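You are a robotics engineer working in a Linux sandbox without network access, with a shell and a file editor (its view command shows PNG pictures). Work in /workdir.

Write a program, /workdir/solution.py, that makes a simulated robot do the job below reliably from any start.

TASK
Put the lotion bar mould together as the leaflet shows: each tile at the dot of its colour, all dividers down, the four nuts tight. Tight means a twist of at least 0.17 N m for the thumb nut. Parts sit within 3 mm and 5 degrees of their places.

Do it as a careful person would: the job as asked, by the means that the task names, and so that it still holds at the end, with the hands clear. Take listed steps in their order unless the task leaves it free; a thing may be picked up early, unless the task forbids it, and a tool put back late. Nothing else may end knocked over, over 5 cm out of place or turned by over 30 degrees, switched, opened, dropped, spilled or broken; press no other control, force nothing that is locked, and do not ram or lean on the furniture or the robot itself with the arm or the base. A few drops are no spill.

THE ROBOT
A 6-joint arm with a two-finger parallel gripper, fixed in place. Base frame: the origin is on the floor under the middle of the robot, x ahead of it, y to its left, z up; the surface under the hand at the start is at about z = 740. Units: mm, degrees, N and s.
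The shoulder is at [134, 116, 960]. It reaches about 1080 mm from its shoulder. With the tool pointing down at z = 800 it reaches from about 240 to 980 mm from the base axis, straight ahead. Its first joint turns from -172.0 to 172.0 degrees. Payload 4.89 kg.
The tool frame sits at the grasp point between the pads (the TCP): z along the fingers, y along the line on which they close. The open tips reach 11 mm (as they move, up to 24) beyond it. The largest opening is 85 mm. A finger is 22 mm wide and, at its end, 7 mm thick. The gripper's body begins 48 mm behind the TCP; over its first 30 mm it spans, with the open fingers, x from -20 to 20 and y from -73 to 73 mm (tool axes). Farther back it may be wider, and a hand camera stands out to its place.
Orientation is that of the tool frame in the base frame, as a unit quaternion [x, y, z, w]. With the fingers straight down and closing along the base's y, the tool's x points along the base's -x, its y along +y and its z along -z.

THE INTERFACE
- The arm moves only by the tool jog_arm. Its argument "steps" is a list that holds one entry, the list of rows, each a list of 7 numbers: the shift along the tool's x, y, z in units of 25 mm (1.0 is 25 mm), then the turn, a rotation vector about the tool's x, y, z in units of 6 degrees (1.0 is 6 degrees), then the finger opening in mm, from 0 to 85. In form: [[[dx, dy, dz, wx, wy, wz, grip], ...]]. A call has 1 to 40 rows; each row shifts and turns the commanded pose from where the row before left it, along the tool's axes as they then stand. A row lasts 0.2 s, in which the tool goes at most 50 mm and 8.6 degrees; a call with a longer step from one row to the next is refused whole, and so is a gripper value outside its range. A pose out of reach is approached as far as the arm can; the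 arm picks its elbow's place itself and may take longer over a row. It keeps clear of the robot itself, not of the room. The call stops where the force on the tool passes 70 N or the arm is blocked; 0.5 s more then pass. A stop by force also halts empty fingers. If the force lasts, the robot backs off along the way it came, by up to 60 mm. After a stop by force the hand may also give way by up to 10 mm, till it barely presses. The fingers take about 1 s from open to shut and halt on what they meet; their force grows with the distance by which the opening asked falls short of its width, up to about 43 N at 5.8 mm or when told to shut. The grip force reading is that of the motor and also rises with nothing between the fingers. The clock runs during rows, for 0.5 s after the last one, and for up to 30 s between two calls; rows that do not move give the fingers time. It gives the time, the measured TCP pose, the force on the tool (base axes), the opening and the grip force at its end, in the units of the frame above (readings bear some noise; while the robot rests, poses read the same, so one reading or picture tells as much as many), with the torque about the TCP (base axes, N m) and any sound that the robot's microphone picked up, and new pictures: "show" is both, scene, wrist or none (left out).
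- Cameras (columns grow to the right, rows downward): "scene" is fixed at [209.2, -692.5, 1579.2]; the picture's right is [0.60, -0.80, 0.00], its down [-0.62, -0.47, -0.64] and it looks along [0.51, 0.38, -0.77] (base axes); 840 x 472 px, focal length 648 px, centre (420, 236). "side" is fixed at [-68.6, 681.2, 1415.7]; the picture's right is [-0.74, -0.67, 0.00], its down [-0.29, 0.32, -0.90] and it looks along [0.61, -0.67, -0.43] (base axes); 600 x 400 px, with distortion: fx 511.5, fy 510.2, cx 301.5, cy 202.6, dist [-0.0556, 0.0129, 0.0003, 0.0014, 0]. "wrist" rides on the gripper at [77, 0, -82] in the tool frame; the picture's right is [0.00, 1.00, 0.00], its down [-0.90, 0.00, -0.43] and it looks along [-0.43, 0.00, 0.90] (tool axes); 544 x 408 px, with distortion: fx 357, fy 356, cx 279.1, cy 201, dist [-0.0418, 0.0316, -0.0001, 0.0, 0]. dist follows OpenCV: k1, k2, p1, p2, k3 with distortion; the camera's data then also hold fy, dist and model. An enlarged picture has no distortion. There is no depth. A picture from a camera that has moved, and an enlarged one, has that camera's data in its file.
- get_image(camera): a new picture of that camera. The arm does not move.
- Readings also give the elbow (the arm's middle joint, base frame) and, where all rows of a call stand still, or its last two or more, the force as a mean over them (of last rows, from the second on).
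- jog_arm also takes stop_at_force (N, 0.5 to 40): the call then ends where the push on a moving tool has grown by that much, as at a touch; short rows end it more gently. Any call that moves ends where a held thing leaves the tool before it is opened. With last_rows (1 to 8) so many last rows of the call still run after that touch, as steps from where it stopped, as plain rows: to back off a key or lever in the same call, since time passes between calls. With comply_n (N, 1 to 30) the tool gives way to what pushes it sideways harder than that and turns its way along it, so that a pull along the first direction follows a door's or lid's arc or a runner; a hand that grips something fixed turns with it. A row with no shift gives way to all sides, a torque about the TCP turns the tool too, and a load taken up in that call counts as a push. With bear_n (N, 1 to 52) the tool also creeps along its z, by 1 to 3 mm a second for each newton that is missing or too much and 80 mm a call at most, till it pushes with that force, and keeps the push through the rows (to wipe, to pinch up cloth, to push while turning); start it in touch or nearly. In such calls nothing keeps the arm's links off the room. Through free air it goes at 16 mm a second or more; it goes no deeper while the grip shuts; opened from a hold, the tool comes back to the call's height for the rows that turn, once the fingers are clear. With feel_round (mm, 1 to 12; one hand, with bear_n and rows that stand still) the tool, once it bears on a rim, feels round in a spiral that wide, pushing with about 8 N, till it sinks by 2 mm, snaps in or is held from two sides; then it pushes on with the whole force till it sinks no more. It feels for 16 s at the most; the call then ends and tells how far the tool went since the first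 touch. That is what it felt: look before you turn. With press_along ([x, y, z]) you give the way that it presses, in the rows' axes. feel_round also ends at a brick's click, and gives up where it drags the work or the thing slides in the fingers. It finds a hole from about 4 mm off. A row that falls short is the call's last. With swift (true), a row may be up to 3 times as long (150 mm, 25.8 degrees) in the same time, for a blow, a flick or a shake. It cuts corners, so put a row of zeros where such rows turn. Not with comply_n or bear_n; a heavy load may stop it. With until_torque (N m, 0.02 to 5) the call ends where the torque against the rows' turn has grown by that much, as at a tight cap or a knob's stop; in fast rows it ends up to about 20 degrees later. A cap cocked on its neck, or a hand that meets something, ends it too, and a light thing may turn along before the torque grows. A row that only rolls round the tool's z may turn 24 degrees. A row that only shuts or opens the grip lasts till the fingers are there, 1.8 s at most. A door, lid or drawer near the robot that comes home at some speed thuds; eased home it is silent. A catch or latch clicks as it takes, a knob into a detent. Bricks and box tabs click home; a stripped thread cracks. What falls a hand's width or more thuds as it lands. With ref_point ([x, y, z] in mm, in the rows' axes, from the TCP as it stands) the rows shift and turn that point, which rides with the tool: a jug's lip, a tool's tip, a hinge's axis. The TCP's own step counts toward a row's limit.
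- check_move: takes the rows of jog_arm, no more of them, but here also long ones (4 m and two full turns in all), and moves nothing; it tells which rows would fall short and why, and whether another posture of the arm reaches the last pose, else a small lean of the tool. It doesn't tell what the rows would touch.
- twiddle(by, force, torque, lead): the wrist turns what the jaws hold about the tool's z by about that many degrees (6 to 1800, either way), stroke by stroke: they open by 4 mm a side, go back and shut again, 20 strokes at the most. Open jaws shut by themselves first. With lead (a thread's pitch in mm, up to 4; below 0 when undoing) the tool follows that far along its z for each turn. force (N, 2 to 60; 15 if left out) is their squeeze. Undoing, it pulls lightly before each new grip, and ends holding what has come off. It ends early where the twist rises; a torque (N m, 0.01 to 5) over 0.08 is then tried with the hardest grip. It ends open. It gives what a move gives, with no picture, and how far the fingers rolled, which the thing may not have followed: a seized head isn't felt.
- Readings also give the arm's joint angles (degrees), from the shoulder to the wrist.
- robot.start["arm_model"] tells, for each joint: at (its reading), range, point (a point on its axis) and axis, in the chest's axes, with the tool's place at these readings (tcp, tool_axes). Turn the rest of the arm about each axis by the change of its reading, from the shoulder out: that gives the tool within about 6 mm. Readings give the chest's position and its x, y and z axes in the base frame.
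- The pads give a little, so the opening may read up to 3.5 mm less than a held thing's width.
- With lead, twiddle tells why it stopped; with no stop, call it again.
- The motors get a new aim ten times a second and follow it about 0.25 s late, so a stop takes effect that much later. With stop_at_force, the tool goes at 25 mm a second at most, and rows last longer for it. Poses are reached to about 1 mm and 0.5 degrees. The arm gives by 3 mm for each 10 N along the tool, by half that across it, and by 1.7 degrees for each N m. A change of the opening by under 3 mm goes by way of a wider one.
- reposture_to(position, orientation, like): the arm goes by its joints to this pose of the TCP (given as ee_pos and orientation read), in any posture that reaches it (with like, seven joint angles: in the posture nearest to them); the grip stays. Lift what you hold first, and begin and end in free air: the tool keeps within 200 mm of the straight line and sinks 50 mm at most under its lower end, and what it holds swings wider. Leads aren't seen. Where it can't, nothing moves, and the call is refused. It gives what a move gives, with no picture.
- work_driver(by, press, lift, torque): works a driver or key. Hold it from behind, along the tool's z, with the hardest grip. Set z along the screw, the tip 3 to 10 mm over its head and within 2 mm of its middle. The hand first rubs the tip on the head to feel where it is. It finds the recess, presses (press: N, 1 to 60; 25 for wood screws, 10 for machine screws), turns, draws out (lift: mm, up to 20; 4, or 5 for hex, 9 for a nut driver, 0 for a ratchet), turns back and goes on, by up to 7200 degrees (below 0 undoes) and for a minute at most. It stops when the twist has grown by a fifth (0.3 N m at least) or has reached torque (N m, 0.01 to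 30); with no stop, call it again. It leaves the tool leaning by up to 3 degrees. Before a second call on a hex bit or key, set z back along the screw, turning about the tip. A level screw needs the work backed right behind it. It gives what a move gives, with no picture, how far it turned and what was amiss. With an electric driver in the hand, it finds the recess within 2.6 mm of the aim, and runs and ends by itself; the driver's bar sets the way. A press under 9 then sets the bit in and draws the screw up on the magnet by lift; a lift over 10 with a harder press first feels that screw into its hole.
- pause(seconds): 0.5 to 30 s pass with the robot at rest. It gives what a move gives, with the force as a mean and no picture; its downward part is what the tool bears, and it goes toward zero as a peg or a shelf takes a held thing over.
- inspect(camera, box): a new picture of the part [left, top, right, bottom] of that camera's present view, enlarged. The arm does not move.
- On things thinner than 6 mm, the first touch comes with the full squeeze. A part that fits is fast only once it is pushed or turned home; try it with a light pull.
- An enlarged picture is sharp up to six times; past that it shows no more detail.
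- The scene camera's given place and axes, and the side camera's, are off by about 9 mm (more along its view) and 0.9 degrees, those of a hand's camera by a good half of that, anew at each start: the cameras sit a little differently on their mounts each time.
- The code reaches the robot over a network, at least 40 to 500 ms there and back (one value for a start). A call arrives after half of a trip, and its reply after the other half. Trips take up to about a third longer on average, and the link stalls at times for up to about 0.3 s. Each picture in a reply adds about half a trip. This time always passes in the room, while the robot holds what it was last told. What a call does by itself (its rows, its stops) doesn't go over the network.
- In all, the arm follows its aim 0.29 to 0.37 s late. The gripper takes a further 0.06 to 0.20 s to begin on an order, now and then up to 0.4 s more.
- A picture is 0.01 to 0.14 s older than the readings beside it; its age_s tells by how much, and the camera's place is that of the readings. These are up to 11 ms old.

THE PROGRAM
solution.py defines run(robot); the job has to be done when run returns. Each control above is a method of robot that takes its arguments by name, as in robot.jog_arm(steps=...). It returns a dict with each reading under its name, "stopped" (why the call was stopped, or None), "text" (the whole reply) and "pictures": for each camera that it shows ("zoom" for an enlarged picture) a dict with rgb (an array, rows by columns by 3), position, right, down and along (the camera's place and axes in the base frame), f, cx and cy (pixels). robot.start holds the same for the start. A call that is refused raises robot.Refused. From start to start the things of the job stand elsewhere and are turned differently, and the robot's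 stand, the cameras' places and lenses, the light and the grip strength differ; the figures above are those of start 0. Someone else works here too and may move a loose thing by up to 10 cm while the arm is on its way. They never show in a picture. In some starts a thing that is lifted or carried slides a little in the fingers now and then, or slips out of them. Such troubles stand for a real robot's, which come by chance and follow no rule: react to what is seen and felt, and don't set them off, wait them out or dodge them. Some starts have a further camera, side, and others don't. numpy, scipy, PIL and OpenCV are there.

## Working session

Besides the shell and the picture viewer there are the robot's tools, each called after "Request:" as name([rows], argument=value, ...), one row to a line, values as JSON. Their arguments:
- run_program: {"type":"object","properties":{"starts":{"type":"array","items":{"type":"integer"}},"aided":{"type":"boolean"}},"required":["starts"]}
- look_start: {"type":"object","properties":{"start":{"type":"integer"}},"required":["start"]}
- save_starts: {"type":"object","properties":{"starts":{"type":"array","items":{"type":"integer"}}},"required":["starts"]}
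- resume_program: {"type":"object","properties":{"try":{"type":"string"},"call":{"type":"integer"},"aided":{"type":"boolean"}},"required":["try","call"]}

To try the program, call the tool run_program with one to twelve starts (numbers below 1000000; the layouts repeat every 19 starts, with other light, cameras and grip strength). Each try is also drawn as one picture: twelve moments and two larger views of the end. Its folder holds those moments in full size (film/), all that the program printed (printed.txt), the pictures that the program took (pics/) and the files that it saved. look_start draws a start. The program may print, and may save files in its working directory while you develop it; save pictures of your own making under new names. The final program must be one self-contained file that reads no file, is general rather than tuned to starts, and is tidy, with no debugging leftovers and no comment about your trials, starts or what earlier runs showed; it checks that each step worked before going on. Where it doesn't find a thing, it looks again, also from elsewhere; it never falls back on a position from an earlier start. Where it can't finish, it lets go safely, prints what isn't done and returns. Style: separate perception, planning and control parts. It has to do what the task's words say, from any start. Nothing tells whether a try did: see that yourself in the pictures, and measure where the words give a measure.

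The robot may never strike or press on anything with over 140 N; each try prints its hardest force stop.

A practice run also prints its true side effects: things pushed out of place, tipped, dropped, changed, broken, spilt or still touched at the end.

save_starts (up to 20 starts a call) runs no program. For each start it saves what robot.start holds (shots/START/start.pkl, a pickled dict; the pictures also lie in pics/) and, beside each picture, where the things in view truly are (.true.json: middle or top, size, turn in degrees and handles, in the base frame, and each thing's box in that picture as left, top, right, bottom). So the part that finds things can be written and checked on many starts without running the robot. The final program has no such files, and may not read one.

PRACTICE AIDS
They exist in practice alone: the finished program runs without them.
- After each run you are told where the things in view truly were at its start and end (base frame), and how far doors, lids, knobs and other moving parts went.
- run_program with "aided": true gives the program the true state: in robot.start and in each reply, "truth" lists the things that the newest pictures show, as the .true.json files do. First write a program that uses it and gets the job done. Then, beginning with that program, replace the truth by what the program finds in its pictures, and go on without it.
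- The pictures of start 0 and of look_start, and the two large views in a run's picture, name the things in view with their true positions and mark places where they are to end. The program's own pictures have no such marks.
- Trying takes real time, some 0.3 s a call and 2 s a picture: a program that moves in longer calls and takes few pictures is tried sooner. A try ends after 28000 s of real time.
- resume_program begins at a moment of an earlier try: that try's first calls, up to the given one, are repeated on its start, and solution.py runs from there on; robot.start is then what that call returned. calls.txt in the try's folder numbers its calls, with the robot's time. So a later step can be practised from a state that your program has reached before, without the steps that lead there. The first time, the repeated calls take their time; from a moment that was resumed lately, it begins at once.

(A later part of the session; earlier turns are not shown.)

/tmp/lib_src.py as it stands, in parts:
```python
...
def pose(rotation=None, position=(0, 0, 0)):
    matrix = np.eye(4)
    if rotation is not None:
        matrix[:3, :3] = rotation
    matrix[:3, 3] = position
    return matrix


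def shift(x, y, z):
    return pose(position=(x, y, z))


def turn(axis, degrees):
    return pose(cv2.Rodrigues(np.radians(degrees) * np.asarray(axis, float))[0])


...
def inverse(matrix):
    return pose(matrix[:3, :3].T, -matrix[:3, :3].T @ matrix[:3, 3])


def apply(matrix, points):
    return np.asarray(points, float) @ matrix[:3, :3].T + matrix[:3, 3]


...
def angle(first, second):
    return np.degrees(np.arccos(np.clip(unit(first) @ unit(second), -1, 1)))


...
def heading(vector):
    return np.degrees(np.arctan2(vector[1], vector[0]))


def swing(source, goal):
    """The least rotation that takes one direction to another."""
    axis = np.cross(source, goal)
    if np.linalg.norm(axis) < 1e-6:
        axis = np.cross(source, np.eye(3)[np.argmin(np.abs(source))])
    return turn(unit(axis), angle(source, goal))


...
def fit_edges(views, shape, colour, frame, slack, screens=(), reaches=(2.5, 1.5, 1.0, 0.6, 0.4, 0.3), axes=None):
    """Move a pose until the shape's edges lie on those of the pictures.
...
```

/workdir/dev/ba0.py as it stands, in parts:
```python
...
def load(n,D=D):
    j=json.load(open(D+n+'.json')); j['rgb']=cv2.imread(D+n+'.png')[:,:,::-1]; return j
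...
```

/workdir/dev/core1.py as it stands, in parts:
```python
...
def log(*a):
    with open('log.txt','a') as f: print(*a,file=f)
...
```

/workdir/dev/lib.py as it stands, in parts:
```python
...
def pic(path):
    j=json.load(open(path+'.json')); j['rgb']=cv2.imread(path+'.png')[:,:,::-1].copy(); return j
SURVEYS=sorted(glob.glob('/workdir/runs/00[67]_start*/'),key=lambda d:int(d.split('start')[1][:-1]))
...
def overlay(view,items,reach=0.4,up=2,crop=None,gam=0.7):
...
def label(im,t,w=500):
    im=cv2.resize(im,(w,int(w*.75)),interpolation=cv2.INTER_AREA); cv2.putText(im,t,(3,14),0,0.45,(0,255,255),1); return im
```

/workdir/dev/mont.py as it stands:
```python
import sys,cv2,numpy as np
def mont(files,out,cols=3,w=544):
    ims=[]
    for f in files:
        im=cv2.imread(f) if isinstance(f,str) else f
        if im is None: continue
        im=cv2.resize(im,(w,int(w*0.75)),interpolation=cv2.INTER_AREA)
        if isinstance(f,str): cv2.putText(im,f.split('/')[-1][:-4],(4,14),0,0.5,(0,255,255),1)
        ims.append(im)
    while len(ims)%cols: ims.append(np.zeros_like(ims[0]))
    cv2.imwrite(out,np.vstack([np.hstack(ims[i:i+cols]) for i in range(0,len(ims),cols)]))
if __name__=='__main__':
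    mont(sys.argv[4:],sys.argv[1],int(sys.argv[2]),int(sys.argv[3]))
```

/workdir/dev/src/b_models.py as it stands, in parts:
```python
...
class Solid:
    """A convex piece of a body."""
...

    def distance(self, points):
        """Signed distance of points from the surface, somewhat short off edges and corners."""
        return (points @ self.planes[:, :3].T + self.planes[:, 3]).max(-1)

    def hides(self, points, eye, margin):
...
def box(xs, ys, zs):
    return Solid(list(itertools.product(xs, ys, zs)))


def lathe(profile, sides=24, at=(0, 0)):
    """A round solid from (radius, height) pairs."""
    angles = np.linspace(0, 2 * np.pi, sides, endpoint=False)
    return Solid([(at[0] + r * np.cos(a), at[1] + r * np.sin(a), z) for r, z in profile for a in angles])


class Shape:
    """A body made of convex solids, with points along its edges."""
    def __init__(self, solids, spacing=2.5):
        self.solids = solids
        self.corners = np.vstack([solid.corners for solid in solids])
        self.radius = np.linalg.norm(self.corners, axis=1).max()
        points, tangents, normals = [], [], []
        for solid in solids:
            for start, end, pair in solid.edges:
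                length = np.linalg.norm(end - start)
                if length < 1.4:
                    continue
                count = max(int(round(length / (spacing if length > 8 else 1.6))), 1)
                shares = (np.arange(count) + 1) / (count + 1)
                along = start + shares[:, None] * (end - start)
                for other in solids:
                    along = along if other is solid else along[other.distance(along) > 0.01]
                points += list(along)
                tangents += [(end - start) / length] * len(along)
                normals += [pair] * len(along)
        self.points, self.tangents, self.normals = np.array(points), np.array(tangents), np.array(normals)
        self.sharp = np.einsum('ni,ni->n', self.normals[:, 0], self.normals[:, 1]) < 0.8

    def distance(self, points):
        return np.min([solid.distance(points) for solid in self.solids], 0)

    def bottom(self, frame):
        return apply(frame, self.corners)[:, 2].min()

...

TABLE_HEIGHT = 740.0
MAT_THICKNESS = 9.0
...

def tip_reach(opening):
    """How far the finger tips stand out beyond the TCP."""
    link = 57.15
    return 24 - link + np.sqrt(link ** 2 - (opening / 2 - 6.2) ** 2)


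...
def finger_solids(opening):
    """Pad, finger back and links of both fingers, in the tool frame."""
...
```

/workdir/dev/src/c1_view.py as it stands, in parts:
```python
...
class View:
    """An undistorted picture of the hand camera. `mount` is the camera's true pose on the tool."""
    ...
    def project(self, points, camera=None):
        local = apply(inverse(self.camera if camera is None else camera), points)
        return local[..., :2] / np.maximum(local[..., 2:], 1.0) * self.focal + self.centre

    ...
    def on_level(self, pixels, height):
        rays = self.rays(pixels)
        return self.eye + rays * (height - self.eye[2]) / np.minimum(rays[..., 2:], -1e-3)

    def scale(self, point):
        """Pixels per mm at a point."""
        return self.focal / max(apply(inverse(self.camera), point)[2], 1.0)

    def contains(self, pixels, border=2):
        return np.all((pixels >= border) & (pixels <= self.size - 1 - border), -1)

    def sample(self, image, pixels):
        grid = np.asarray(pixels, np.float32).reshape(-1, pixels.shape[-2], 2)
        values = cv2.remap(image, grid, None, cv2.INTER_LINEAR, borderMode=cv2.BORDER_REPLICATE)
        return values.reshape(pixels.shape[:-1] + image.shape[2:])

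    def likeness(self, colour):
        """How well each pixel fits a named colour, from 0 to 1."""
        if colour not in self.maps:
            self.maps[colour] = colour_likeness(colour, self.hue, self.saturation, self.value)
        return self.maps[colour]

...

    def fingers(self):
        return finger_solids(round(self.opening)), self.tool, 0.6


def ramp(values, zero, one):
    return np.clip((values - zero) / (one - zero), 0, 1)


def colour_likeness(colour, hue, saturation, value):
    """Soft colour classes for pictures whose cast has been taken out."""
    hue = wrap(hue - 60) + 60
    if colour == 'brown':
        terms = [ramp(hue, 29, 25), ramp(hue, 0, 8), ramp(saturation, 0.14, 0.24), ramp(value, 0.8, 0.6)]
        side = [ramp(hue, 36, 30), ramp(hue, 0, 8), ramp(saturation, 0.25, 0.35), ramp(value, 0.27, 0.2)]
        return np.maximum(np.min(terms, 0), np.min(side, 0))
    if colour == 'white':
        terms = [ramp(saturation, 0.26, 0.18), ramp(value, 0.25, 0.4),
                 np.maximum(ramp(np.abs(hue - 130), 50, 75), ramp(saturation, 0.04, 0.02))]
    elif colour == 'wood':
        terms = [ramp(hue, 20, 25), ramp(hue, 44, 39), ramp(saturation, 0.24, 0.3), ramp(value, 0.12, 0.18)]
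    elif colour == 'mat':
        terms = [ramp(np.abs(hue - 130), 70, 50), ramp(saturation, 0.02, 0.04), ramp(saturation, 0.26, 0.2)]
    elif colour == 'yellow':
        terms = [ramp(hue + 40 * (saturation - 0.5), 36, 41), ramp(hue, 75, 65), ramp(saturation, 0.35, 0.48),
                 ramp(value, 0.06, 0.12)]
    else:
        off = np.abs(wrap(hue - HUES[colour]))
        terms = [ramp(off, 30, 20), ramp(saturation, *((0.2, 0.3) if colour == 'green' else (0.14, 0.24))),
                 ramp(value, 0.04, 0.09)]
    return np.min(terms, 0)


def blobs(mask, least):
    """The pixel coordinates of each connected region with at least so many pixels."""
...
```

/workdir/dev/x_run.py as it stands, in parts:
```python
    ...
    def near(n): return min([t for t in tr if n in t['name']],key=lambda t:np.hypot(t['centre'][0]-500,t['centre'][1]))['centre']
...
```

View /tmp/m1.png

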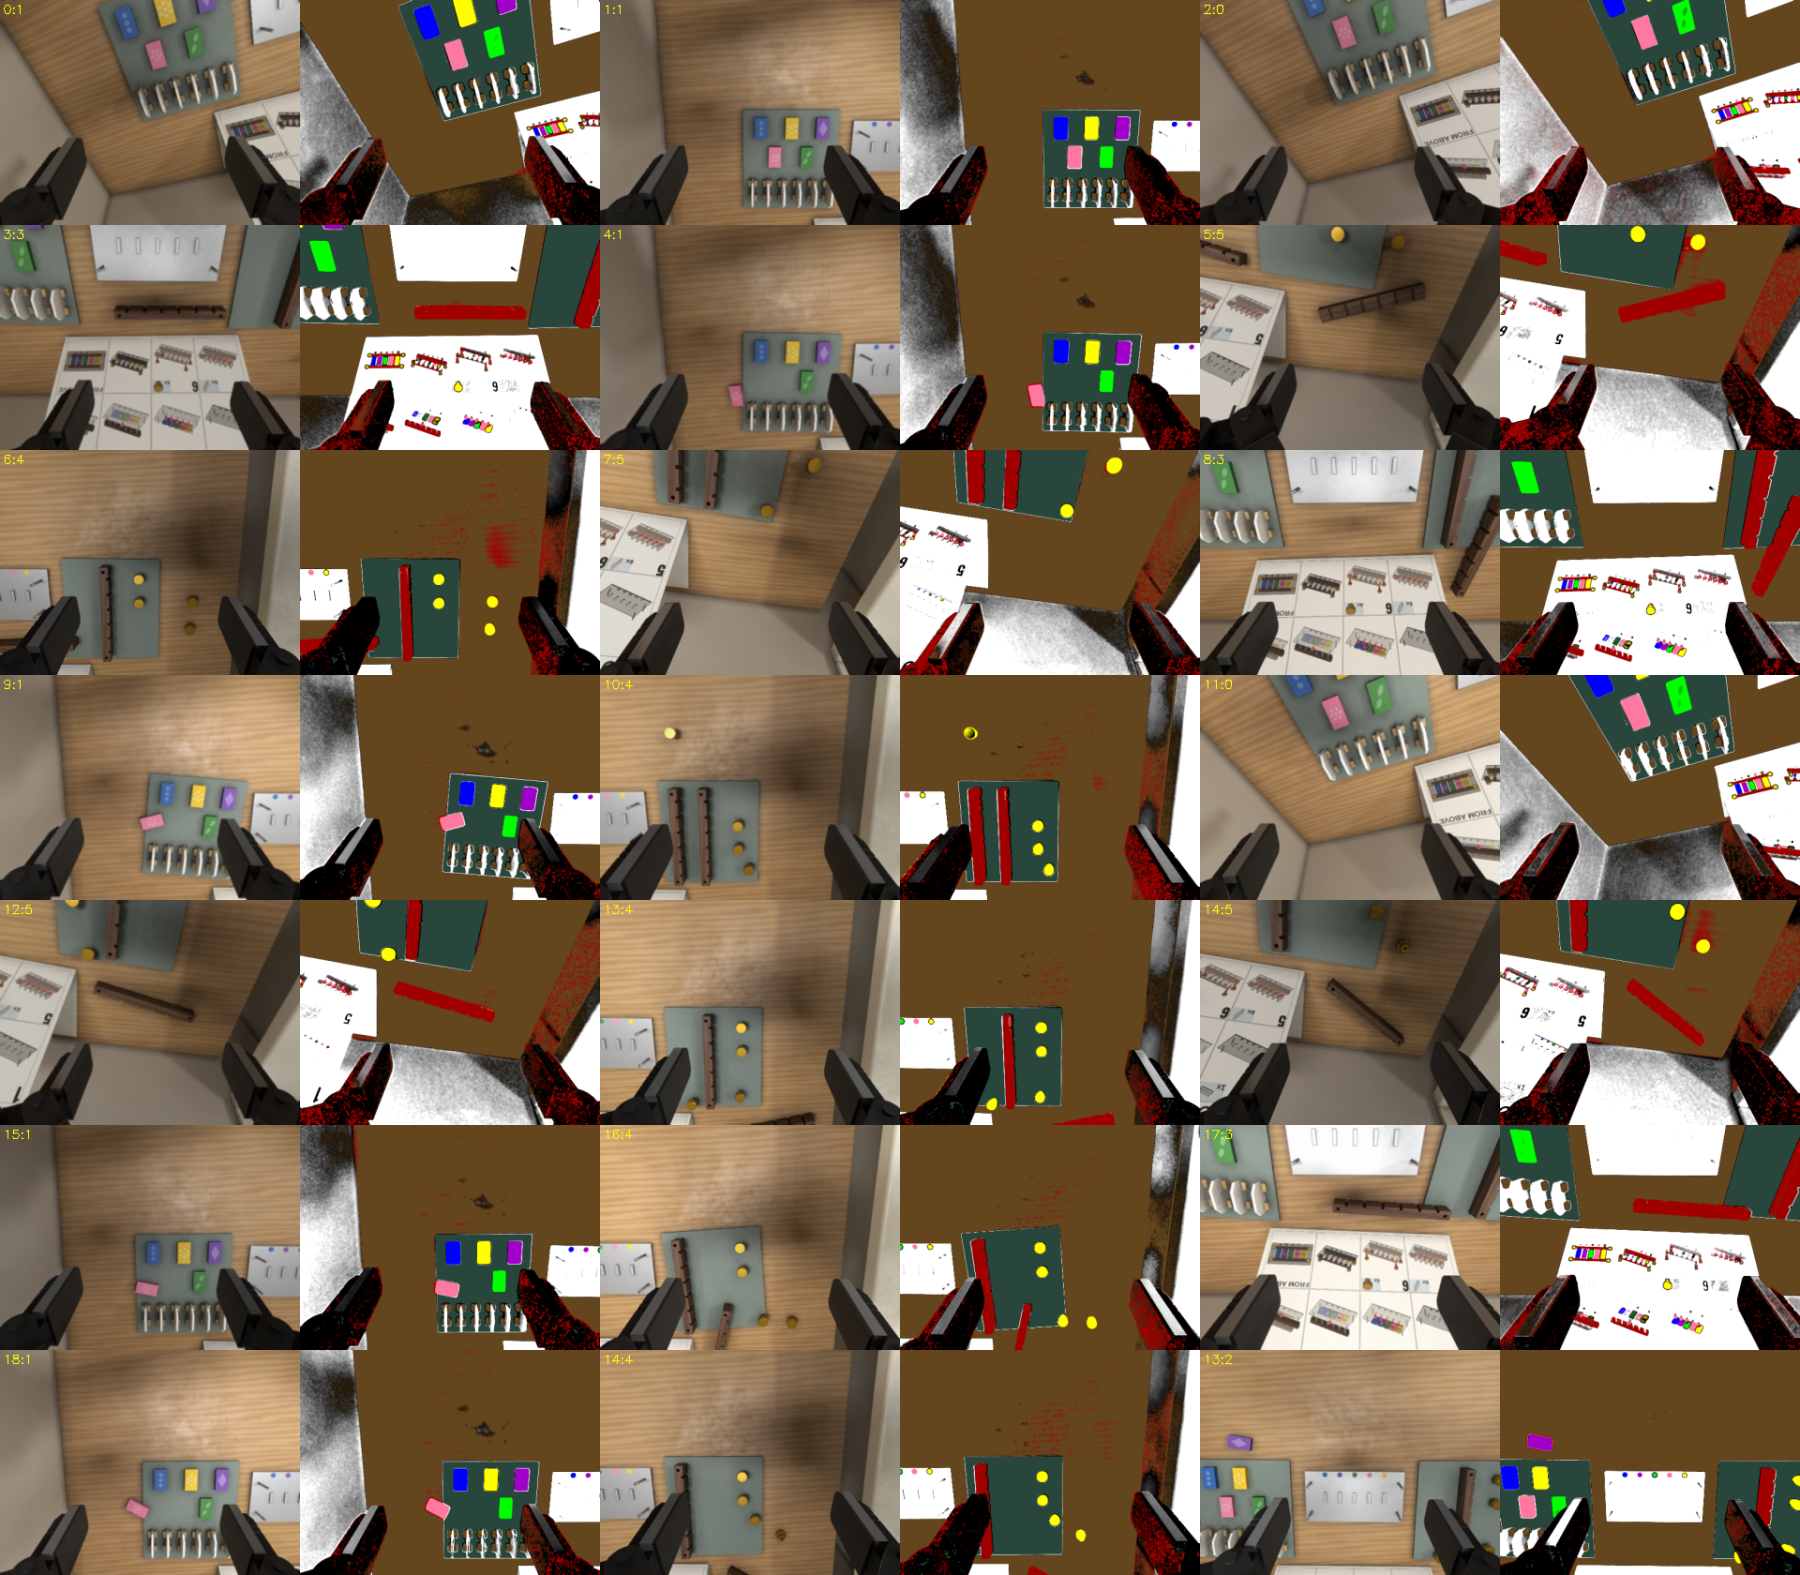

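```bash
cd /workdir/dev && python - <<'E'
s=open('src/b_models.py').read()
i=s.index("TABLE_HEIGHT = 740.0")
s=s[:i]+'''def rest_on(shape, rotation, x, y, level):
    """The pose in which a shape, turned as given, stands on a level."""
    return shift(x, y, level - shape.bottom(rotation)) @ rotation


@dataclass(eq=False)
class Grip:
    """Two faces to hold a part by: the axis across them, their distance, and points that they cover."""
    axis: np.ndarray
    width: float
    faces: np.ndarray
    ample: int


def grip(axis, width, first, second, ample):
    """A grip along the x, y or z axis (0, 1, 2), on faces that span two ranges of the other axes."""
    grid = np.array(list(itertools.product(*(np.arange(low, high + 0.1, 1.0) for low, high in (first, second)))))
    return Grip(np.eye(3)[axis], width, np.insert(grid, axis, 0, axis=1), ample)


@dataclass(eq=False)
class Kind:
    """A sort of part. It is upright with its z axis up, and it is fitted by its first grip, along y."""
    name: str
    shape: Shape
    symmetries: list
    rests: list         # the directions that can point up, each with the quarter turns from there to upright
    grips: list
    entry: float        # how far above its seat it first meets the mould

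    def rest_of(self, frame):
        """The nearest way of resting: its tilt from there, its quarter turns from upright, its up direction."""
        return min(((angle(frame[:3, :3] @ symmetry[:3, :3] @ up, Z), turns, symmetry[:3, :3] @ up)
                    for up, turns in self.rests for symmetry in self.symmetries), key=lambda rest: rest[0])

    def nearest(self, frame, reference):
        """Of the poses that look like this one, the one turned least from the reference."""
        return max((frame @ symmetry for symmetry in self.symmetries),
                   key=lambda twin: np.sum(twin[:3, :3] * reference[:3, :3]))

    @functools.cached_property
    def orientations(self):
        """For each way of resting, the distinct ways of being turned about the vertical."""
        groups = []
        for up, _ in self.rests:
            fold = sum(np.allclose(symmetry[:3, :3] @ up, up) for symmetry in self.symmetries)
            groups.append([turn(Z, yaw) @ swing(up, Z) for yaw in np.arange(0, 360 / fold, 10 if fold < 3 else 360)])
        return groups


TABLE_HEIGHT = 740.0
MAT_THICKNESS = 9.0
CAMERA = pose(Rotation.from_matrix(np.array([[0, 1, 0], [-0.9032, 0, -0.4293], [-0.4293, 0, 0.9032]]).T).as_matrix(),
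              (77, 0, -82))

# The mould's frame lies in the middle of the plate's top, with x across the plate, away from the dots.
PLATE = box((-68, 68), (-125, 125), (-8, 0))
PITCH = 37.0
DOT_RADIUS = 6.5
DOTS = np.array([[-59.0, PITCH * k, 0] for k in range(-2, 3)])
HUES = {'yellow': 47, 'green': 115, 'blue': 216, 'purple': 270, 'pink': 343}
STUDS = [(-39.0, -109.0), (39.0, -109.0), (39.0, 109.0), (-39.0, 109.0)]
FITTINGS = ([lathe([(3, 0), (3, 44)], 8, stud) for stud in STUDS]
            + [box((-14.5, 14.5), (y - 4, y + 4), (0, 4.5)) for y in DOTS[:, 1]])
GROOVES = PITCH * (np.arange(6) - 2.5)
WALL_OFFSET = 38.0
RACK = [box(xs, ys, (-23.2, -12)) for xs in ((-28, -10), (10, 28)) for ys in ((-12, -2.8), (2.8, 12))]


def wall_shape():
    teeth = np.concatenate([[-120], np.add.outer(GROOVES, [-3.1, 3.1]).ravel(), [120]]).reshape(-1, 2)
    height = (-16.25, 16.25)
    return Shape([box((-120, 120), (-10, 5.1), height)] + [box(xs, (5.1, 10), height) for xs in teeth], spacing=5)


def divider_shape():
    outline = [(32.35, -23.2), (32.35, 9.2), (18, 23.2)]
    return Shape([Solid([(side * x, y, z) for x, z in outline for side in (-1, 1) for y in (-2.4, 2.4)])])


def nut_shape():
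    return Shape([lathe([(7.5, -12.7), (7.5, 0.9)]), lathe([(12.5, 0.9), (12.5, 11.6), (11.6, 12.7)])])


SAME = [pose()]
TILE = Kind('tile', Shape([box((-15.3, 15.3), (-27, 27), (-5.2, 5.2))]), SAME + [turn(Z, 180)],
            [(Z, 0), (X, 1), (Y, 1), (-Z, 2)],
            [grip(1, 54.0, (-15, 15), (-5, 5), 170), grip(0, 30.6, (-15, 15), (-5, 5), 170)], 5.0)
WALL = Kind('wall', wall_shape(), SAME + [turn(Y, 180)], [(Z, 0), (X, 1), (Y, 2), (-Y, 2)],
            [grip(1, 20.0, (-90, 90), (-16, 16), 350), grip(2, 32.5, (-90, 90), (-10, 10), 300)], 44.0)
DIVIDER = Kind('divider', divider_shape(), SAME + [turn(Z, 180)], [(Z, 0), (X, 1), (Y, 1), (-Z, 2)],
               [grip(1, 5.0, (-18, 18), (-23, 23), 370), grip(0, 64.7, (-2, 2), (-23, 9), 60)], 32.5)
NUT = Kind('nut', nut_shape(), [turn(Z, yaw) for yaw in range(0, 360, 15)], [(Z, 0), (X, 1), (-Z, 2)],
           [grip(1, 25.0, (-4, 4), (1, 11), 80)], 11.5)
COLOURS = {colour: [TILE] for colour in HUES} | {'yellow': [TILE, NUT], 'brown': [WALL], 'white': [DIVIDER]}


@dataclass(eq=False)
class Part:
    kind: Kind
    colour: str
    frame: np.ndarray
    seated: bool = False

    @property
    def place(self):
        return self.frame[:3, 3]


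'''+s[s.index("def tip_reach"):]
s=s.replace("""        self.radius = np.linalg.norm(self.corners, axis=1).max()
""","""        self.radius = np.linalg.norm(self.corners, axis=1).max()
        self.hull = Solid(self.corners)
""")
s=s.replace("""    def distance(self, points):
        return np.min([solid.distance(points) for solid in self.solids], 0)

""","")
open('src/b_models.py','w').write(s)
s=open('src/c1_view.py').read()
s=s.replace("ramp(hue, 36, 30), ramp(hue, 0, 8), ramp(saturation, 0.25, 0.35), ramp(value, 0.27, 0.2)","ramp(hue, 34, 29), ramp(hue, 0, 8), ramp(saturation, 0.25, 0.35), ramp(value, 0.25, 0.18)")
s=s.replace("ramp(hue, 20, 25), ramp(hue, 44, 39), ramp(saturation, 0.24, 0.3), ramp(value, 0.12, 0.18)","ramp(hue, 20, 25), ramp(hue, 42, 37), ramp(saturation, 0.3, 0.38), ramp(value, 0.12, 0.18)")
s=s.replace('''    def fingers(self):
        return finger_solids(round(self.opening)), self.tool, 0.6
''','''    def fingers(self):
        return finger_solids(round(self.opening)), self.tool, 0.6

    def cover(self, solids, frame, grow=0):
        """The pixels that some solids take up, grown by so many pixels."""
        mask = np.zeros(self.raw.shape[:2], np.uint8)
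        for solid in solids:
            corners = apply(frame, solid.corners)
            if apply(inverse(self.camera), corners)[:, 2].max() > 20:
                fill(mask, self.project(corners))
        return cv2.dilate(mask, np.ones((2 * grow + 1,) * 2)) > 0

    @functools.cached_property
    def clear(self):
        """The pixels that the fingers leave free."""
        return ~self.cover(*self.fingers()[:2], grow=5)

    def sees(self, points):
        pixels = self.project(points)
        return self.contains(pixels) & (self.sample(self.clear.astype(np.float32), pixels) > 0.5)


def fill(image, pixels, value=1):
    """Paint the convex hull of some pixels."""
    cv2.fillConvexPoly(image, cv2.convexHull(np.int32(np.clip(pixels, -8000, 8000) * 16)), value, shift=4)
''')
s=s.replace("""        grid = np.asarray(pixels, np.float32).reshape(-1, pixels.shape[-2], 2)
""","""        grid = np.asarray(pixels, np.float32).reshape(-1, max(pixels.shape[-2], 1), 2)
""")
open('src/c1_view.py','w').write(s)
E
cat > src/c3_table.py <<'E'


class Table:
    """What a survey shows of the table: its outline, the mats on it and the leaflet that stands on it."""
    CELL = 4.0

    def __init__(self, views, mould):
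        xs, ys = (np.arange(-reach, reach, self.CELL) for reach in (560, 760))
        self.cells = np.stack(np.broadcast_arrays(xs[:, None], ys, 0.0), -1) + [*mould[:2, 3], TABLE_HEIGHT]
        wood, white = (self.share(views, colour, 0) for colour in ('wood', 'white'))
        plate = PLATE.distance(apply(inverse(mould), self.cells + 4 * Z)) < 12
        mats = self.regions(ndimage.binary_closing(self.solid((self.share(views, 'mat', MAT_THICKNESS) > 0.5) & ~plate),
                                                   iterations=6), 15000)
        top = max(self.regions(self.solid(wood > 0.55), 0), key=len)
        self.outline = self.column(top, -1e4, 1e4)
        inside = self.outline.distance(self.cells) < 0
        self.mats = [self.column(cv2.boxPoints(cv2.minAreaRect(np.float32(mat))), 0, MAT_THICKNESS)
                     for mat in mats if self.outline.distance(np.append(mat.mean(0), 0)) < -50]
        for mat in self.mats:
            inside &= mat.distance(self.cells + 4 * Z) > 4
        sheets = self.regions(self.solid(inside & ~plate & (white > 0.3) & (wood < 0.2)), 10000)
        self.leaflets = [self.leaflet(sheet, mould[:2, 3]) for sheet in sheets]

    def share(self, views, colour, height):
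        """For each cell, the share of the views of it that show a colour."""
        cells = self.cells + height * Z
        seen = np.array([view.sees(cells) for view in views])
        shown = np.array([view.sample(view.likeness(colour), view.project(cells)) for view in views])
        return (seen * shown).sum(0) / np.maximum(seen.sum(0), 1)

    @staticmethod
    def solid(mask):
        return ndimage.binary_opening(mask, np.ones((3, 3)))

    def regions(self, mask, area):
        return [self.cells[cells[:, 1], cells[:, 0], :2] for cells in blobs(mask, area / self.CELL ** 2)]

    @staticmethod
    def column(outline, low, high):
        outline = outline[ConvexHull(outline).vertices]
        return Solid([(x, y, TABLE_HEIGHT + z) for x, y in outline for z in (low, high)])

    @staticmethod
    def leaflet(sheet, viewer):
        """An A3 sheet that leans back from the edge of its patch that is nearest to the viewer."""
        hull = ConvexHull(sheet)
        lengths = np.linalg.norm(np.diff(sheet[hull.simplices], axis=1)[:, 0], axis=1)
        facing = lengths * (hull.equations[:, :2] @ viewer + hull.equations[:, 2]).clip(0)
        frame = turn(Z, heading(-hull.equations[facing.argmax(), :2]))
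        depth, side = (sheet @ frame[:2, :2]).T
        front = depth.min() - 2
        sides = np.percentile(side[depth < front + 25], (0, 100)) + (-5, 5)
        profile = ((front, 0), (front + 90, 285), (front + 115, 285), (front + 210, 0))
        return Solid(apply(frame, [(x, y, TABLE_HEIGHT + z) for x, z in profile for y in sides]))

    def level(self, points):
        """The height of the table or mat under each point."""
        flat = np.asarray(points, float) * [1, 1, 0] + [0, 0, TABLE_HEIGHT + 1]
        on_mat = np.any([np.zeros(flat.shape[:-1], bool)] + [mat.distance(flat) < 0 for mat in self.mats], 0)
        return TABLE_HEIGHT + MAT_THICKNESS * on_mat

    def open_at(self, points):
        """Whether a part could lie at each point."""
        return np.all([self.outline.distance(points) < 5] + [sheet.distance(points) > 0 for sheet in self.leaflets], 0)
E
cat > t_table.py <<'E'
from lib import *
cal=pickle.load(open('cal.pkl','rb'))
ims=[]
for D in SURVEYS:
    mount,m,w,cols=cal[D]
    vs=[View(pic(D+f'v{i}'),mount,w) for i in range(6)]
    t=Table(vs,m)
    acc=0;n=0
    for v in vs:
        s=v.sees(t.cells)[...,None]; acc=acc+s*v.sample(v.rgb,v.project(t.cells)); n=n+s
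    im=np.ascontiguousarray((255*np.clip(acc/np.maximum(n,1),0,1)**0.7).astype(np.uint8)[:,:,::-1])
    for so,c in [(t.outline,(0,255,0))]+[(x,(255,0,0)) for x in t.mats]+[(x,(0,0,255)) for x in t.leaflets]:
        P=(so.corners[:,:2]-t.cells[0,0,:2])/4; cv2.polylines(im,[cv2.convexHull(np.int32(P[:,::-1]))],True,c)
    ims.append(im)
    r=lambda s:np.r_[(s.corners[:,:2]-m[:2,3]).min(0),(s.corners[:,:2]-m[:2,3]).max(0)].round().astype(int)
    print(D[-3:-1],r(t.outline),[r(x) for x in t.leaflets],[np.round(sorted(cv2.minAreaRect(np.float32(x.corners[:,:2]))[1])) for x in t.mats])
mont(ims,'/tmp/m1.png',5,360)
E
python t_table.py
```

```text
19 [-332 -596  416  604] [array([ 206, -229,  416,  197])] [array([232., 264.]), array([236., 264.])]
20 [-344 -596  412  604] [array([ 196, -210,  418,  222])] [array([236., 264.]), array([232., 264.])]
21 [-352 -600  412  600] [array([ 193, -253,  413,  174])] [array([236., 264.]), array([236., 260.])]
22 [-344 -600  416  624] [array([ 199, -222,  419,  206])] [array([236., 264.]), array([237., 265.])]
23 [-340 -596  416  604] [array([ 198, -197,  408,  225])] [array([236., 264.]), array([236., 264.])]
24 [-344 -596  412  604] [array([ 202, -213,  412,  213])] [array([239., 266.]), array([236., 264.])]
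25 [-344 -600  416  600] [array([ 202, -201,  412,  221])] [array([237., 267.]), array([236., 264.])]
26 [-340 -596  412  600] [array([ 206, -201,  416,  225])] [array([238., 266.]), array([232., 264.])]
27 [-344 -596  412  600] [array([ 190, -238,  415,  196])] [array([238., 266.]), array([238., 266.])]
28 [-340 -600  416  600] [array([ 202, -213,  412,  213])] [array([239., 266.]), array([232., 264.])]
29 [-336 -596  412  600] [array([ 202, -213,  412,  213])] [array([239., 265.]), array([236., 260.])]
30 [-340 -596  416  600] [array([ 206, -217,  416,  205])] [array([238., 266.]), array([236., 264.])]
31 [-344 -596  416  604] [array([ 196, -234,  417,  198])] [array([238., 265.]), array([232., 264.])]
32 [-348 -596  412  600] [array([ 202, -213,  412,  213])] [array([236., 268.]), array([236., 264.])]
33 [-332 -596  412  600] [array([ 200, -172,  416,  257])] [array([237., 267.]), array([236., 264.])]
34 [-344 -596  412  600] [array([ 206, -229,  416,  197])] [array([237., 266.]), array([232., 264.])]
35 [-336 -596  416  600] [array([ 202, -213,  412,  213])] [array([239., 267.]), array([238., 266.])]
36 [-336 -600  412  600] [array([ 192, -205,  418,  230])] [array([238., 266.]), array([239., 267.])]
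37 [-348 -596  416  600] [array([ 202, -197,  412,  229])] [array([238., 266.]), array([236., 264.])]
```

View /tmp/m1.png

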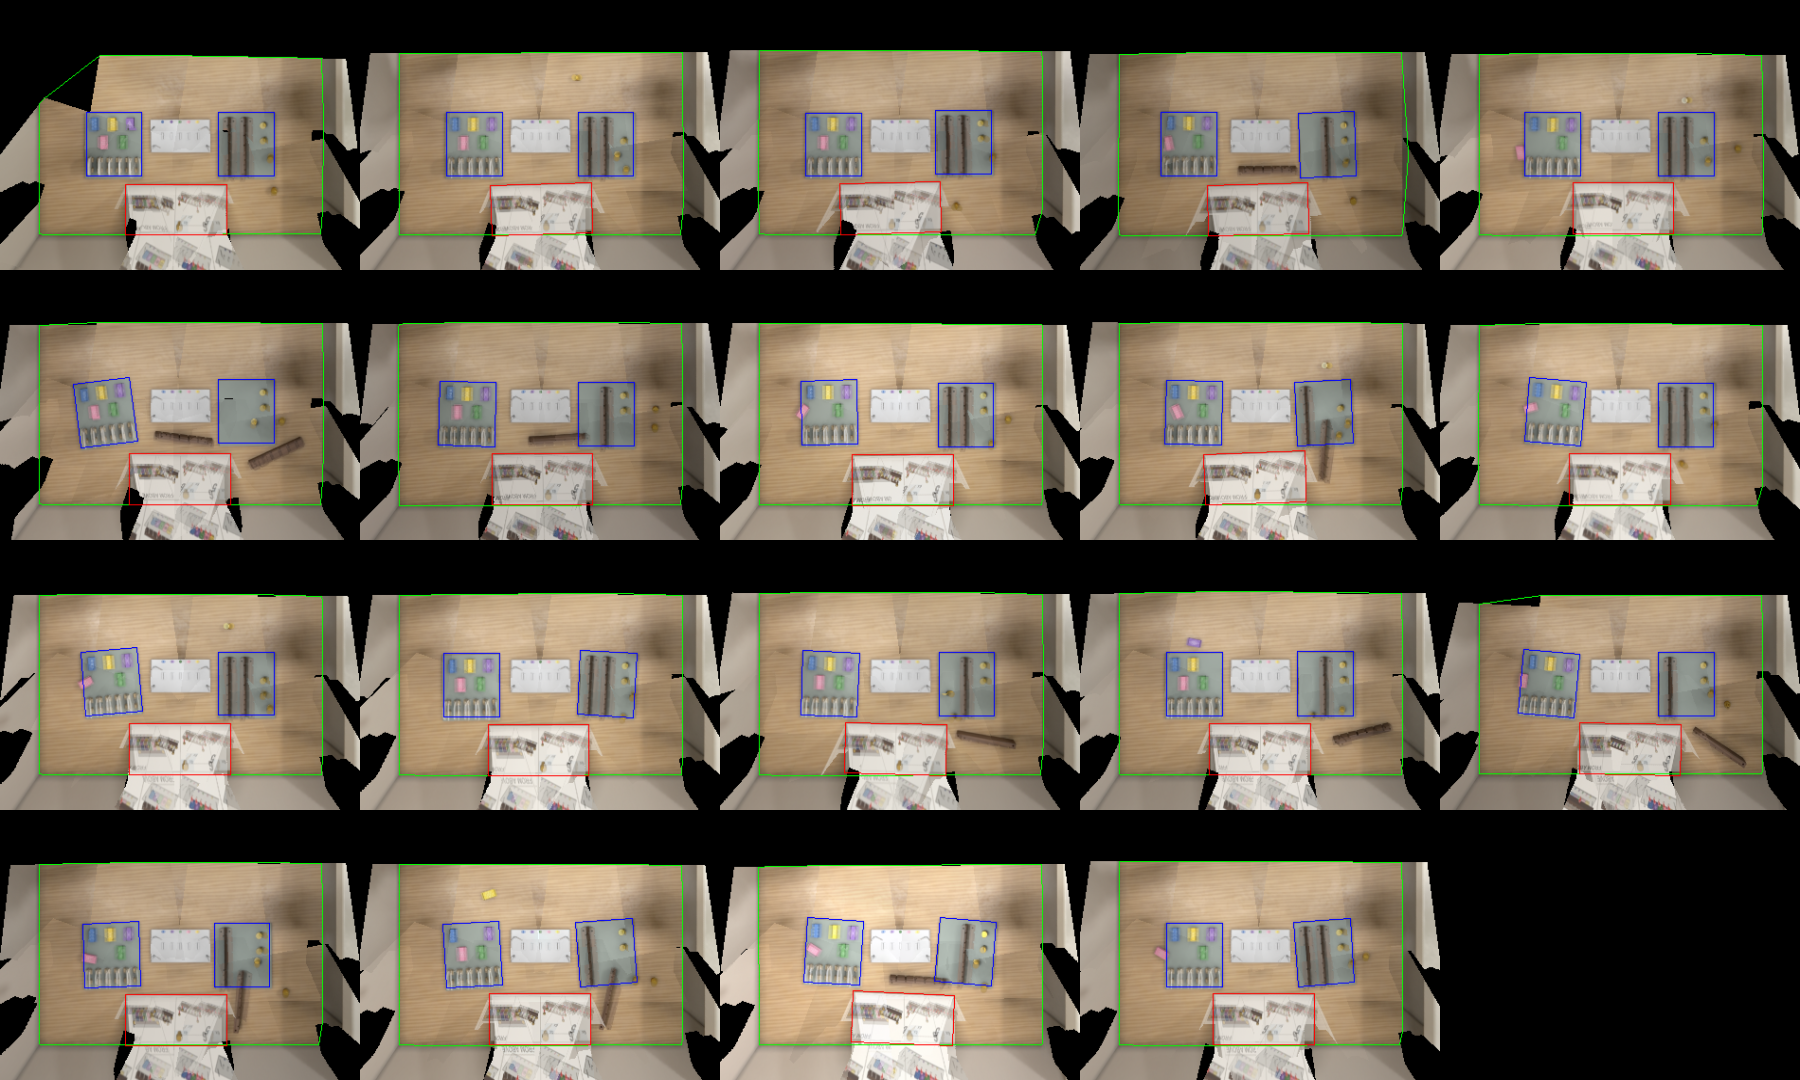

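```bash
cd /workdir/dev && cat > src/c4_scene.py <<'E'


class Matcher:
    """Slides a shape's silhouettes over maps of colour evidence, for all places near a given one at once."""

    def __init__(self, views, evidence, shape, near):
        self.shape, self.near, self.step = shape, near, shape.radius / 18
        across = np.arange(-16, 17) * (0.8 * shape.radius + 12) / 16
        heights = np.arange(TABLE_HEIGHT + 2, TABLE_HEIGHT + shape.radius + 70, 3.0)
        self.places = np.stack(np.meshgrid(near[0] + across, near[1] + across, heights, indexing='ij'), -1)
        self.windows = []
        for view, image in zip(views, evidence):
            zoom = 1 / (self.step * view.scale(near))
            origin = view.project(near) * zoom - 55
            warp = np.float32([[zoom, 0, -origin[0]], [0, zoom, -origin[1]]])
            window = cv2.warpAffine(cv2.GaussianBlur(image, (0, 0), 0.4 / zoom), warp, (111, 111))
            pixels = np.float32(view.project(self.places) * zoom - origin).reshape(-1, len(heights), 2)
            self.windows.append((view, zoom, window, pixels))

    def scores(self, rotation):
        """The area of evidence under the silhouette, summed over the views, at each place."""
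        total = 0
        for view, zoom, window, pixels in self.windows:
            stamp = np.zeros((147, 147), np.float32)
            for solid in self.shape.solids if self.shape.radius < 30 else [self.shape.hull]:
                corners = view.project(apply(rotation, solid.corners) + self.near) - view.project(self.near)
                fill(stamp, 3 * zoom * corners + 73)
            stamp = cv2.resize(stamp, (49, 49), interpolation=cv2.INTER_AREA)
            total = total + cv2.remap(cv2.filter2D(window, -1, stamp, borderType=cv2.BORDER_CONSTANT), pixels, None,
                                      cv2.INTER_LINEAR)
        return total.reshape(self.places.shape[:3]) * self.step ** 2

    def best(self, rotations, levels, count):
        """The best few poses, with a slight liking for those that stand on the given levels."""
        found = []
        for rotation in rotations:
            gap = self.places[..., 2] + self.shape.bottom(rotation) - levels
            scores = self.scores(rotation) * (1 - 0.006 * np.abs(gap).clip(0, 25))
            scores[self.places[..., 2] + self.shape.bottom(rotation) < TABLE_HEIGHT - 2] = -np.inf
            index = np.unravel_index(scores.argmax(), scores.shape)
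            found.append((scores[index], shift(*self.places[index]) @ rotation))
        return sorted(found, key=lambda entry: -entry[0])[:count]


class Scene:
    """What is known of the things on the table."""

    def __init__(self, table, mould, colours):
        self.table, self.mould, self.colours = table, mould, colours
        self.parts, self.racks = [], []

    def screens(self, part=None):
        """Whatever may hide a part."""
        others = [([other.kind.shape.hull], other.frame, 0.3) for other in self.parts if other is not part]
        return others + [(RACK, rack, 0.5) for rack in self.racks]

    def screens_near(self, frame, part=None, radius=130):
        return [screen for screen in self.screens(part)
                if screen[0][0].distance(apply(inverse(screen[1]), frame[:3, 3])) < radius]

    def level(self, points):
        on_plate = PLATE.distance(apply(inverse(self.mould), points) * [1, 1, 0] - Z) < 0
        return np.where(on_plate, self.mould[2, 3], self.table.level(points))

    def evidence(self, view, colour, part=None):
        """From -1 to 1, whether each pixel belongs to a part of this colour other than those known already."""
        image = 2 * view.likeness(colour) - 1
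        if colour == 'yellow':
            image[ndimage.binary_fill_holes(image > 0) & (view.value > 0.7)] = 1
        known = ~view.clear | view.cover(self.table.leaflets, pose())
        for other in self.parts:
            if other is not part:
                known |= view.cover(other.kind.shape.solids, other.frame, 2 * (other.colour == colour))
        for rack in self.racks:
            known |= view.cover(RACK, rack) & (image < 0)
        if colour == 'white':
            known |= view.cover([PLATE, *FITTINGS], self.mould, 3) & (image > 0)
        elif colour in self.colours:
            dot = lathe([(DOT_RADIUS + 1, -0.1), (DOT_RADIUS + 1, 0)], 12, DOTS[self.colours.index(colour), :2])
            known |= view.cover([dot], self.mould, 1)
        return np.where(known, 0, image).astype(np.float32)

    @staticmethod
    def support(views, evidence, shape, frame):
        """The area of evidence under a shape's silhouettes, the area that could be judged, and the whole area."""
        total = np.zeros(3)
        for view, image in zip(views, evidence):
            values = image[view.cover(shape.solids, frame)]
            whole = cv2.contourArea(cv2.convexHull(np.float32(view.project(apply(frame, shape.corners)))))
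            total += np.array([values.sum(), np.count_nonzero(values), whole]) / view.scale(frame[:3, 3]) ** 2
        return total

    def recognise(self, views, colour, near, part=None, thorough=False):
        """The part of this colour that best explains the pictures near a place, and how sure that is."""
        views = [view for view in views if view.contains(view.project(near), -20)]
        evidence = [self.evidence(view, colour, part) for view in views]
        guesses = []
        for kind in COLOURS[colour] if views else []:
            matcher = Matcher(views, evidence, kind.shape, near)
            levels = self.level(matcher.places[:, :, :1])
            groups = kind.orientations + ([[pose(turned) for turned in Rotation.random(600, 0).as_matrix()]] if thorough else [])
            for number, rotations in enumerate(groups):
                count = 8 if number == len(kind.orientations) else 2
                guesses += [(score, kind, frame) for score, frame in matcher.best(rotations, levels, count)]
        most = max([score for score, _, _ in guesses], default=0)
        best, screens = (None, 0.0), self.screens_near(shift(*near), part)
        for score, kind, frame in guesses:
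            if score <= 0.6 * most:
                continue
            tilt = 8 if thorough else 2.5
            reaches = (max(2.5, kind.shape.radius / 20), 2.5, 1.5, 1.0, 0.6, 0.4)
            frame, confirmed = fit_edges(views, kind.shape, colour, frame, [8, 8, 4, tilt, tilt, 8], screens, reaches)
            area, judged, _ = self.support(views, evidence, kind.shape, frame)
            sureness = confirmed * np.clip(area / most, 0, 1) * np.clip(0.3 + area / max(judged, 1), 0, 1)
            if sureness > best[1]:
                best = Part(kind, colour, frame), sureness
        return best

    def still_there(self, views, part):
        """Whether the pictures show a part where it is thought to be; None if they cannot tell."""
        evidence = [self.evidence(view, part.colour, part) for view in views]
        area, judged, whole = self.support(views, evidence, part.kind.shape, part.frame)
        return None if judged < 0.4 * whole / len(views) else area > 0.35 * judged

    def strays(self, views):
        """Colour and place of every patch that no known part explains, the best seen first."""
        patches = []
        for view, colour in itertools.product(views, COLOURS):
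            width = int(np.clip((8 if colour == 'brown' else 2.5) * view.scale(view.on_level(view.centre, 760)), 2, 12))
            mask = cv2.morphologyEx(np.uint8(self.evidence(view, colour) > 0), cv2.MORPH_OPEN, np.ones((width, width)))
            for pixels in blobs(mask, 40):
                place = view.on_level(pixels.mean(0), TABLE_HEIGHT + 25)
                area = len(pixels) / view.scale(place) ** 2
                if (500 if colour == 'brown' else 130) < area < 16000 and self.table.open_at(place):
                    cut = not view.contains(pixels, 4).all() or not view.sees(view.on_level(pixels[::7] + (0, 4), 760)).all()
                    patches.append((angle(view.eye - place, Z) + 40 * cut, colour, place))
        return [patch[1:] for patch in sorted(patches, key=lambda patch: patch[0])]

    def update(self, views):
        """Forget the loose parts that have gone from their places, and take up those that show anew."""
        self.parts = [part for part in self.parts if part.seated or self.still_there(views, part) is not False]
        tried = []
        while True:
            fresh = [(colour, place) for colour, place in self.strays(views)
                     if all(colour != old or np.linalg.norm(place - spot) > 15 for old, spot in tried)]
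            if not fresh:
                return
            for colour, place in fresh:
                tried.append((colour, place))
                part, sureness = self.recognise(views, colour, place)
                log('found', colour, place.round(), part and (part.kind.name, part.place.round()), round(sureness, 2)) #dbg
                if sureness > 0.25 and self.table.open_at(part.place):
                    self.parts.append(part)
                    break
E
cat > t_det.py <<'E'
from lib import *
import lib,time
L=[]; lib.log=lambda *a:L.append(a)
cal=pickle.load(open('cal.pkl','rb'))
ims=[]
for k in (map(int,sys.argv[1:]) if len(sys.argv)>1 else range(19)):
    D=SURVEYS[k]; mount,m,w,cols=cal[D]; t0=time.time(); L.clear()
    vs=[View(pic(D+f'v{i}'),mount,w) for i in range(6)]
    s=Scene(Table(vs,m),m,cols); s.update(vs)
    tr=json.load(open(D+'truth.json')); off=m[:3,3]-[*tr[0]['centre'][:2],748]
    cnt={K.name:sum(p.kind is K for p in s.parts) for K in (TILE,WALL,DIVIDER,NUT)}
    bad=[]; worst=0
    for t in tr[1:]:
        c=[p for p in s.parts if p.kind.name in t['name']]
        if not c: continue
        p=min(c,key=lambda p:np.linalg.norm(p.place-off-t['centre'])); e=np.linalg.norm(p.place-off-t['centre']); r=p.kind.rest_of(p.frame); worst=max(worst,e)
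        if e>3 or abs(angle(p.frame[:3,2],Z)-t['tilt'])>5 and abs(180-angle(p.frame[:3,2],Z)-t['tilt'])>5: bad.append((t['name'],t['centre'],t['tilt'],(p.place-off).round(),round(r[0]),r[1]))
    acc=[l[-1] for l in L if l[-1]>0.25]; rej=[l[-1] for l in L if l[-1]<=0.25]
    print(k,list(cnt.values()),'worst %.1f'%worst,'acc min',min(acc),'rej',len(rej),max(rej+[0]),'%.0fs'%(time.time()-t0),[(p.kind.name,p.kind.rest_of(p.frame)[1]) for p in s.parts if p.kind.rest_of(p.frame)[1] and p.kind is not TILE],bad,flush=True)
    if len(sys.argv)>1:
        for l in L: print('   ',*l)
        ims+=[label(overlay(v,[(p.kind.shape,p.colour,p.frame) for p in s.parts]),'',600) for v in vs]
if ims: mont(ims,'/tmp/m1.png',3,600)
E
python t_det.py 14
```

```text
14 [5, 2, 5, 4] worst 37.9 acc min 0.37 rej 1 0.16 28s [('nut', 2)] [('grooved wall', [967.0, 163.0, 756.0], 0, array([966., 163., 759.]), 1, 0), ('divider plate', [799.0, -498.0, 772.0], 0, array([ 799., -498.,  778.]), 3, 0), ('divider plate', [789.0, -612.0, 772.0], 0, array([ 785., -650.,  775.]), 3, 0), ('divider plate', [786.0, -650.0, 772.0], 0, array([ 785., -650.,  775.]), 3, 0)]
    found yellow [746. 134. 765.] ('nut', array([745., 132., 763.])) 0.75
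    found blue [ 621. -613.  765.] ('tile', array([ 622., -614.,  754.])) 0.94
    found yellow [635. 104. 765.] ('nut', array([631., 103., 762.])) 0.65
    found yellow [ 628. -540.  765.] ('tile', array([ 629., -540.,  754.])) 0.78
    found yellow [796. 198. 765.] ('nut', array([798., 201., 753.])) 0.73
    found yellow [695. 104. 765.] ('nut', array([691., 103., 762.])) 0.66
    found pink [ 695. -652.  765.] ('tile', array([ 697., -654.,  755.])) 0.72
    found purple [ 635. -466.  765.] ('tile', array([ 636., -465.,  754.])) 0.93
    found green [ 705. -507.  765.] ('tile', array([ 708., -507.,  754.])) 0.92
    found white [ 802. -536.  765.] ('divider', array([ 795., -536.,  773.])) 0.5
    found white [ 799. -576.  765.] ('divider', array([ 791., -574.,  774.])) 0.49
    found white [ 806. -496.  765.] ('divider', array([ 798., -498.,  778.])) 0.37
    found brown [957. 154. 765.] ('wall', array([965., 163., 759.])) 0.88
    found white [ 795. -615.  765.] ('divider', array([ 784., -650.,  775.])) 0.68
    found white [ 810. -455.  765.] ('divider', array([ 802., -460.,  772.])) 0.37
    found brown [827. -39. 765.] ('wall', array([722., -41., 765.])) 0.91
    found white [ 935. -840.  765.] ('divider', array([ 979., -798.,  847.])) 0.16
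```

```bash
cd /workdir/dev && python -m cProfile -s cumtime t_det.py 14 | grep -A32 "cumulative" | cut -c1-130
```

```text
   Ordered by: cumulative time

   ncalls  tottime  percall  cumtime  percall filename:lineno(function)
    532/1    0.007    0.000   29.798   29.798 {built-in method builtins.exec}
        1    0.001    0.001   29.798   29.798 t_det.py:1(<module>)
        1    0.001    0.001   27.749   27.749 lib_src.py:796(update)
       17    0.008    0.000   19.899    1.171 lib_src.py:750(recognise)
       83    1.037    0.012   12.094    0.146 lib_src.py:690(best)
     2026    0.430    0.000   10.750    0.005 lib_src.py:677(scores)
       18    0.122    0.007    7.844    0.436 lib_src.py:782(strays)
     5494    7.426    0.001    7.426    0.001 {filter2D}
       91    0.442    0.005    6.971    0.077 lib_src.py:562(fit_edges)
      803    0.673    0.001    5.793    0.007 lib_src.py:722(evidence)
     1499    0.900    0.001    3.218    0.002 lib_src.py:534(edge_offsets)
     1853    0.289    0.000    2.597    0.001 lib_src.py:514(visible_edges)
    14876    2.364    0.000    2.364    0.000 {remap}
     8541    0.321    0.000    2.318    0.000 lib_src.py:365(cover)
    42393    0.753    0.000    1.912    0.000 lib_src.py:329(project)
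     1475    0.044    0.000    1.797    0.001 lib_src.py:417(blobs)
       72    0.004    0.000    1.787    0.025 __init__.py:1(<module>)
    16596    1.182    0.000    1.614    0.000 lib_src.py:123(hides)
    86308    1.354    0.000    1.354    0.000 {method 'reduce' of 'numpy.ufunc' objects}
      567    0.073    0.000    1.304    0.002 lib_src.py:137(lathe)
      601    0.816    0.001    1.242    0.002 lib_src.py:108(__init__)
   110247    1.192    0.000    1.238    0.000 lib_src.py:52(apply)
    73414    0.547    0.000    1.194    0.000 lib_src.py:48(inverse)
      119    0.008    0.000    1.185    0.010 _morphology.py:1083(binary_fill_holes)
      123    0.003    0.000    1.182    0.010 _morphology.py:407(binary_dilation)
      127    0.006    0.000    1.175    0.009 _morphology.py:216(_binary_erosion)
      759    0.983    0.001    1.051    0.001 _measurements.py:43(label)
    86575    0.285    0.000    0.793    0.000 lib_src.py:27(pose)
    649/1    0.005    0.000    0.779    0.779 <frozen importlib._bootstrap>:1349(_find_and_load)
    647/1    0.003    0.000    0.779    0.779 <frozen importlib._bootstrap>:1304(_find_and_load_unlocked)
```

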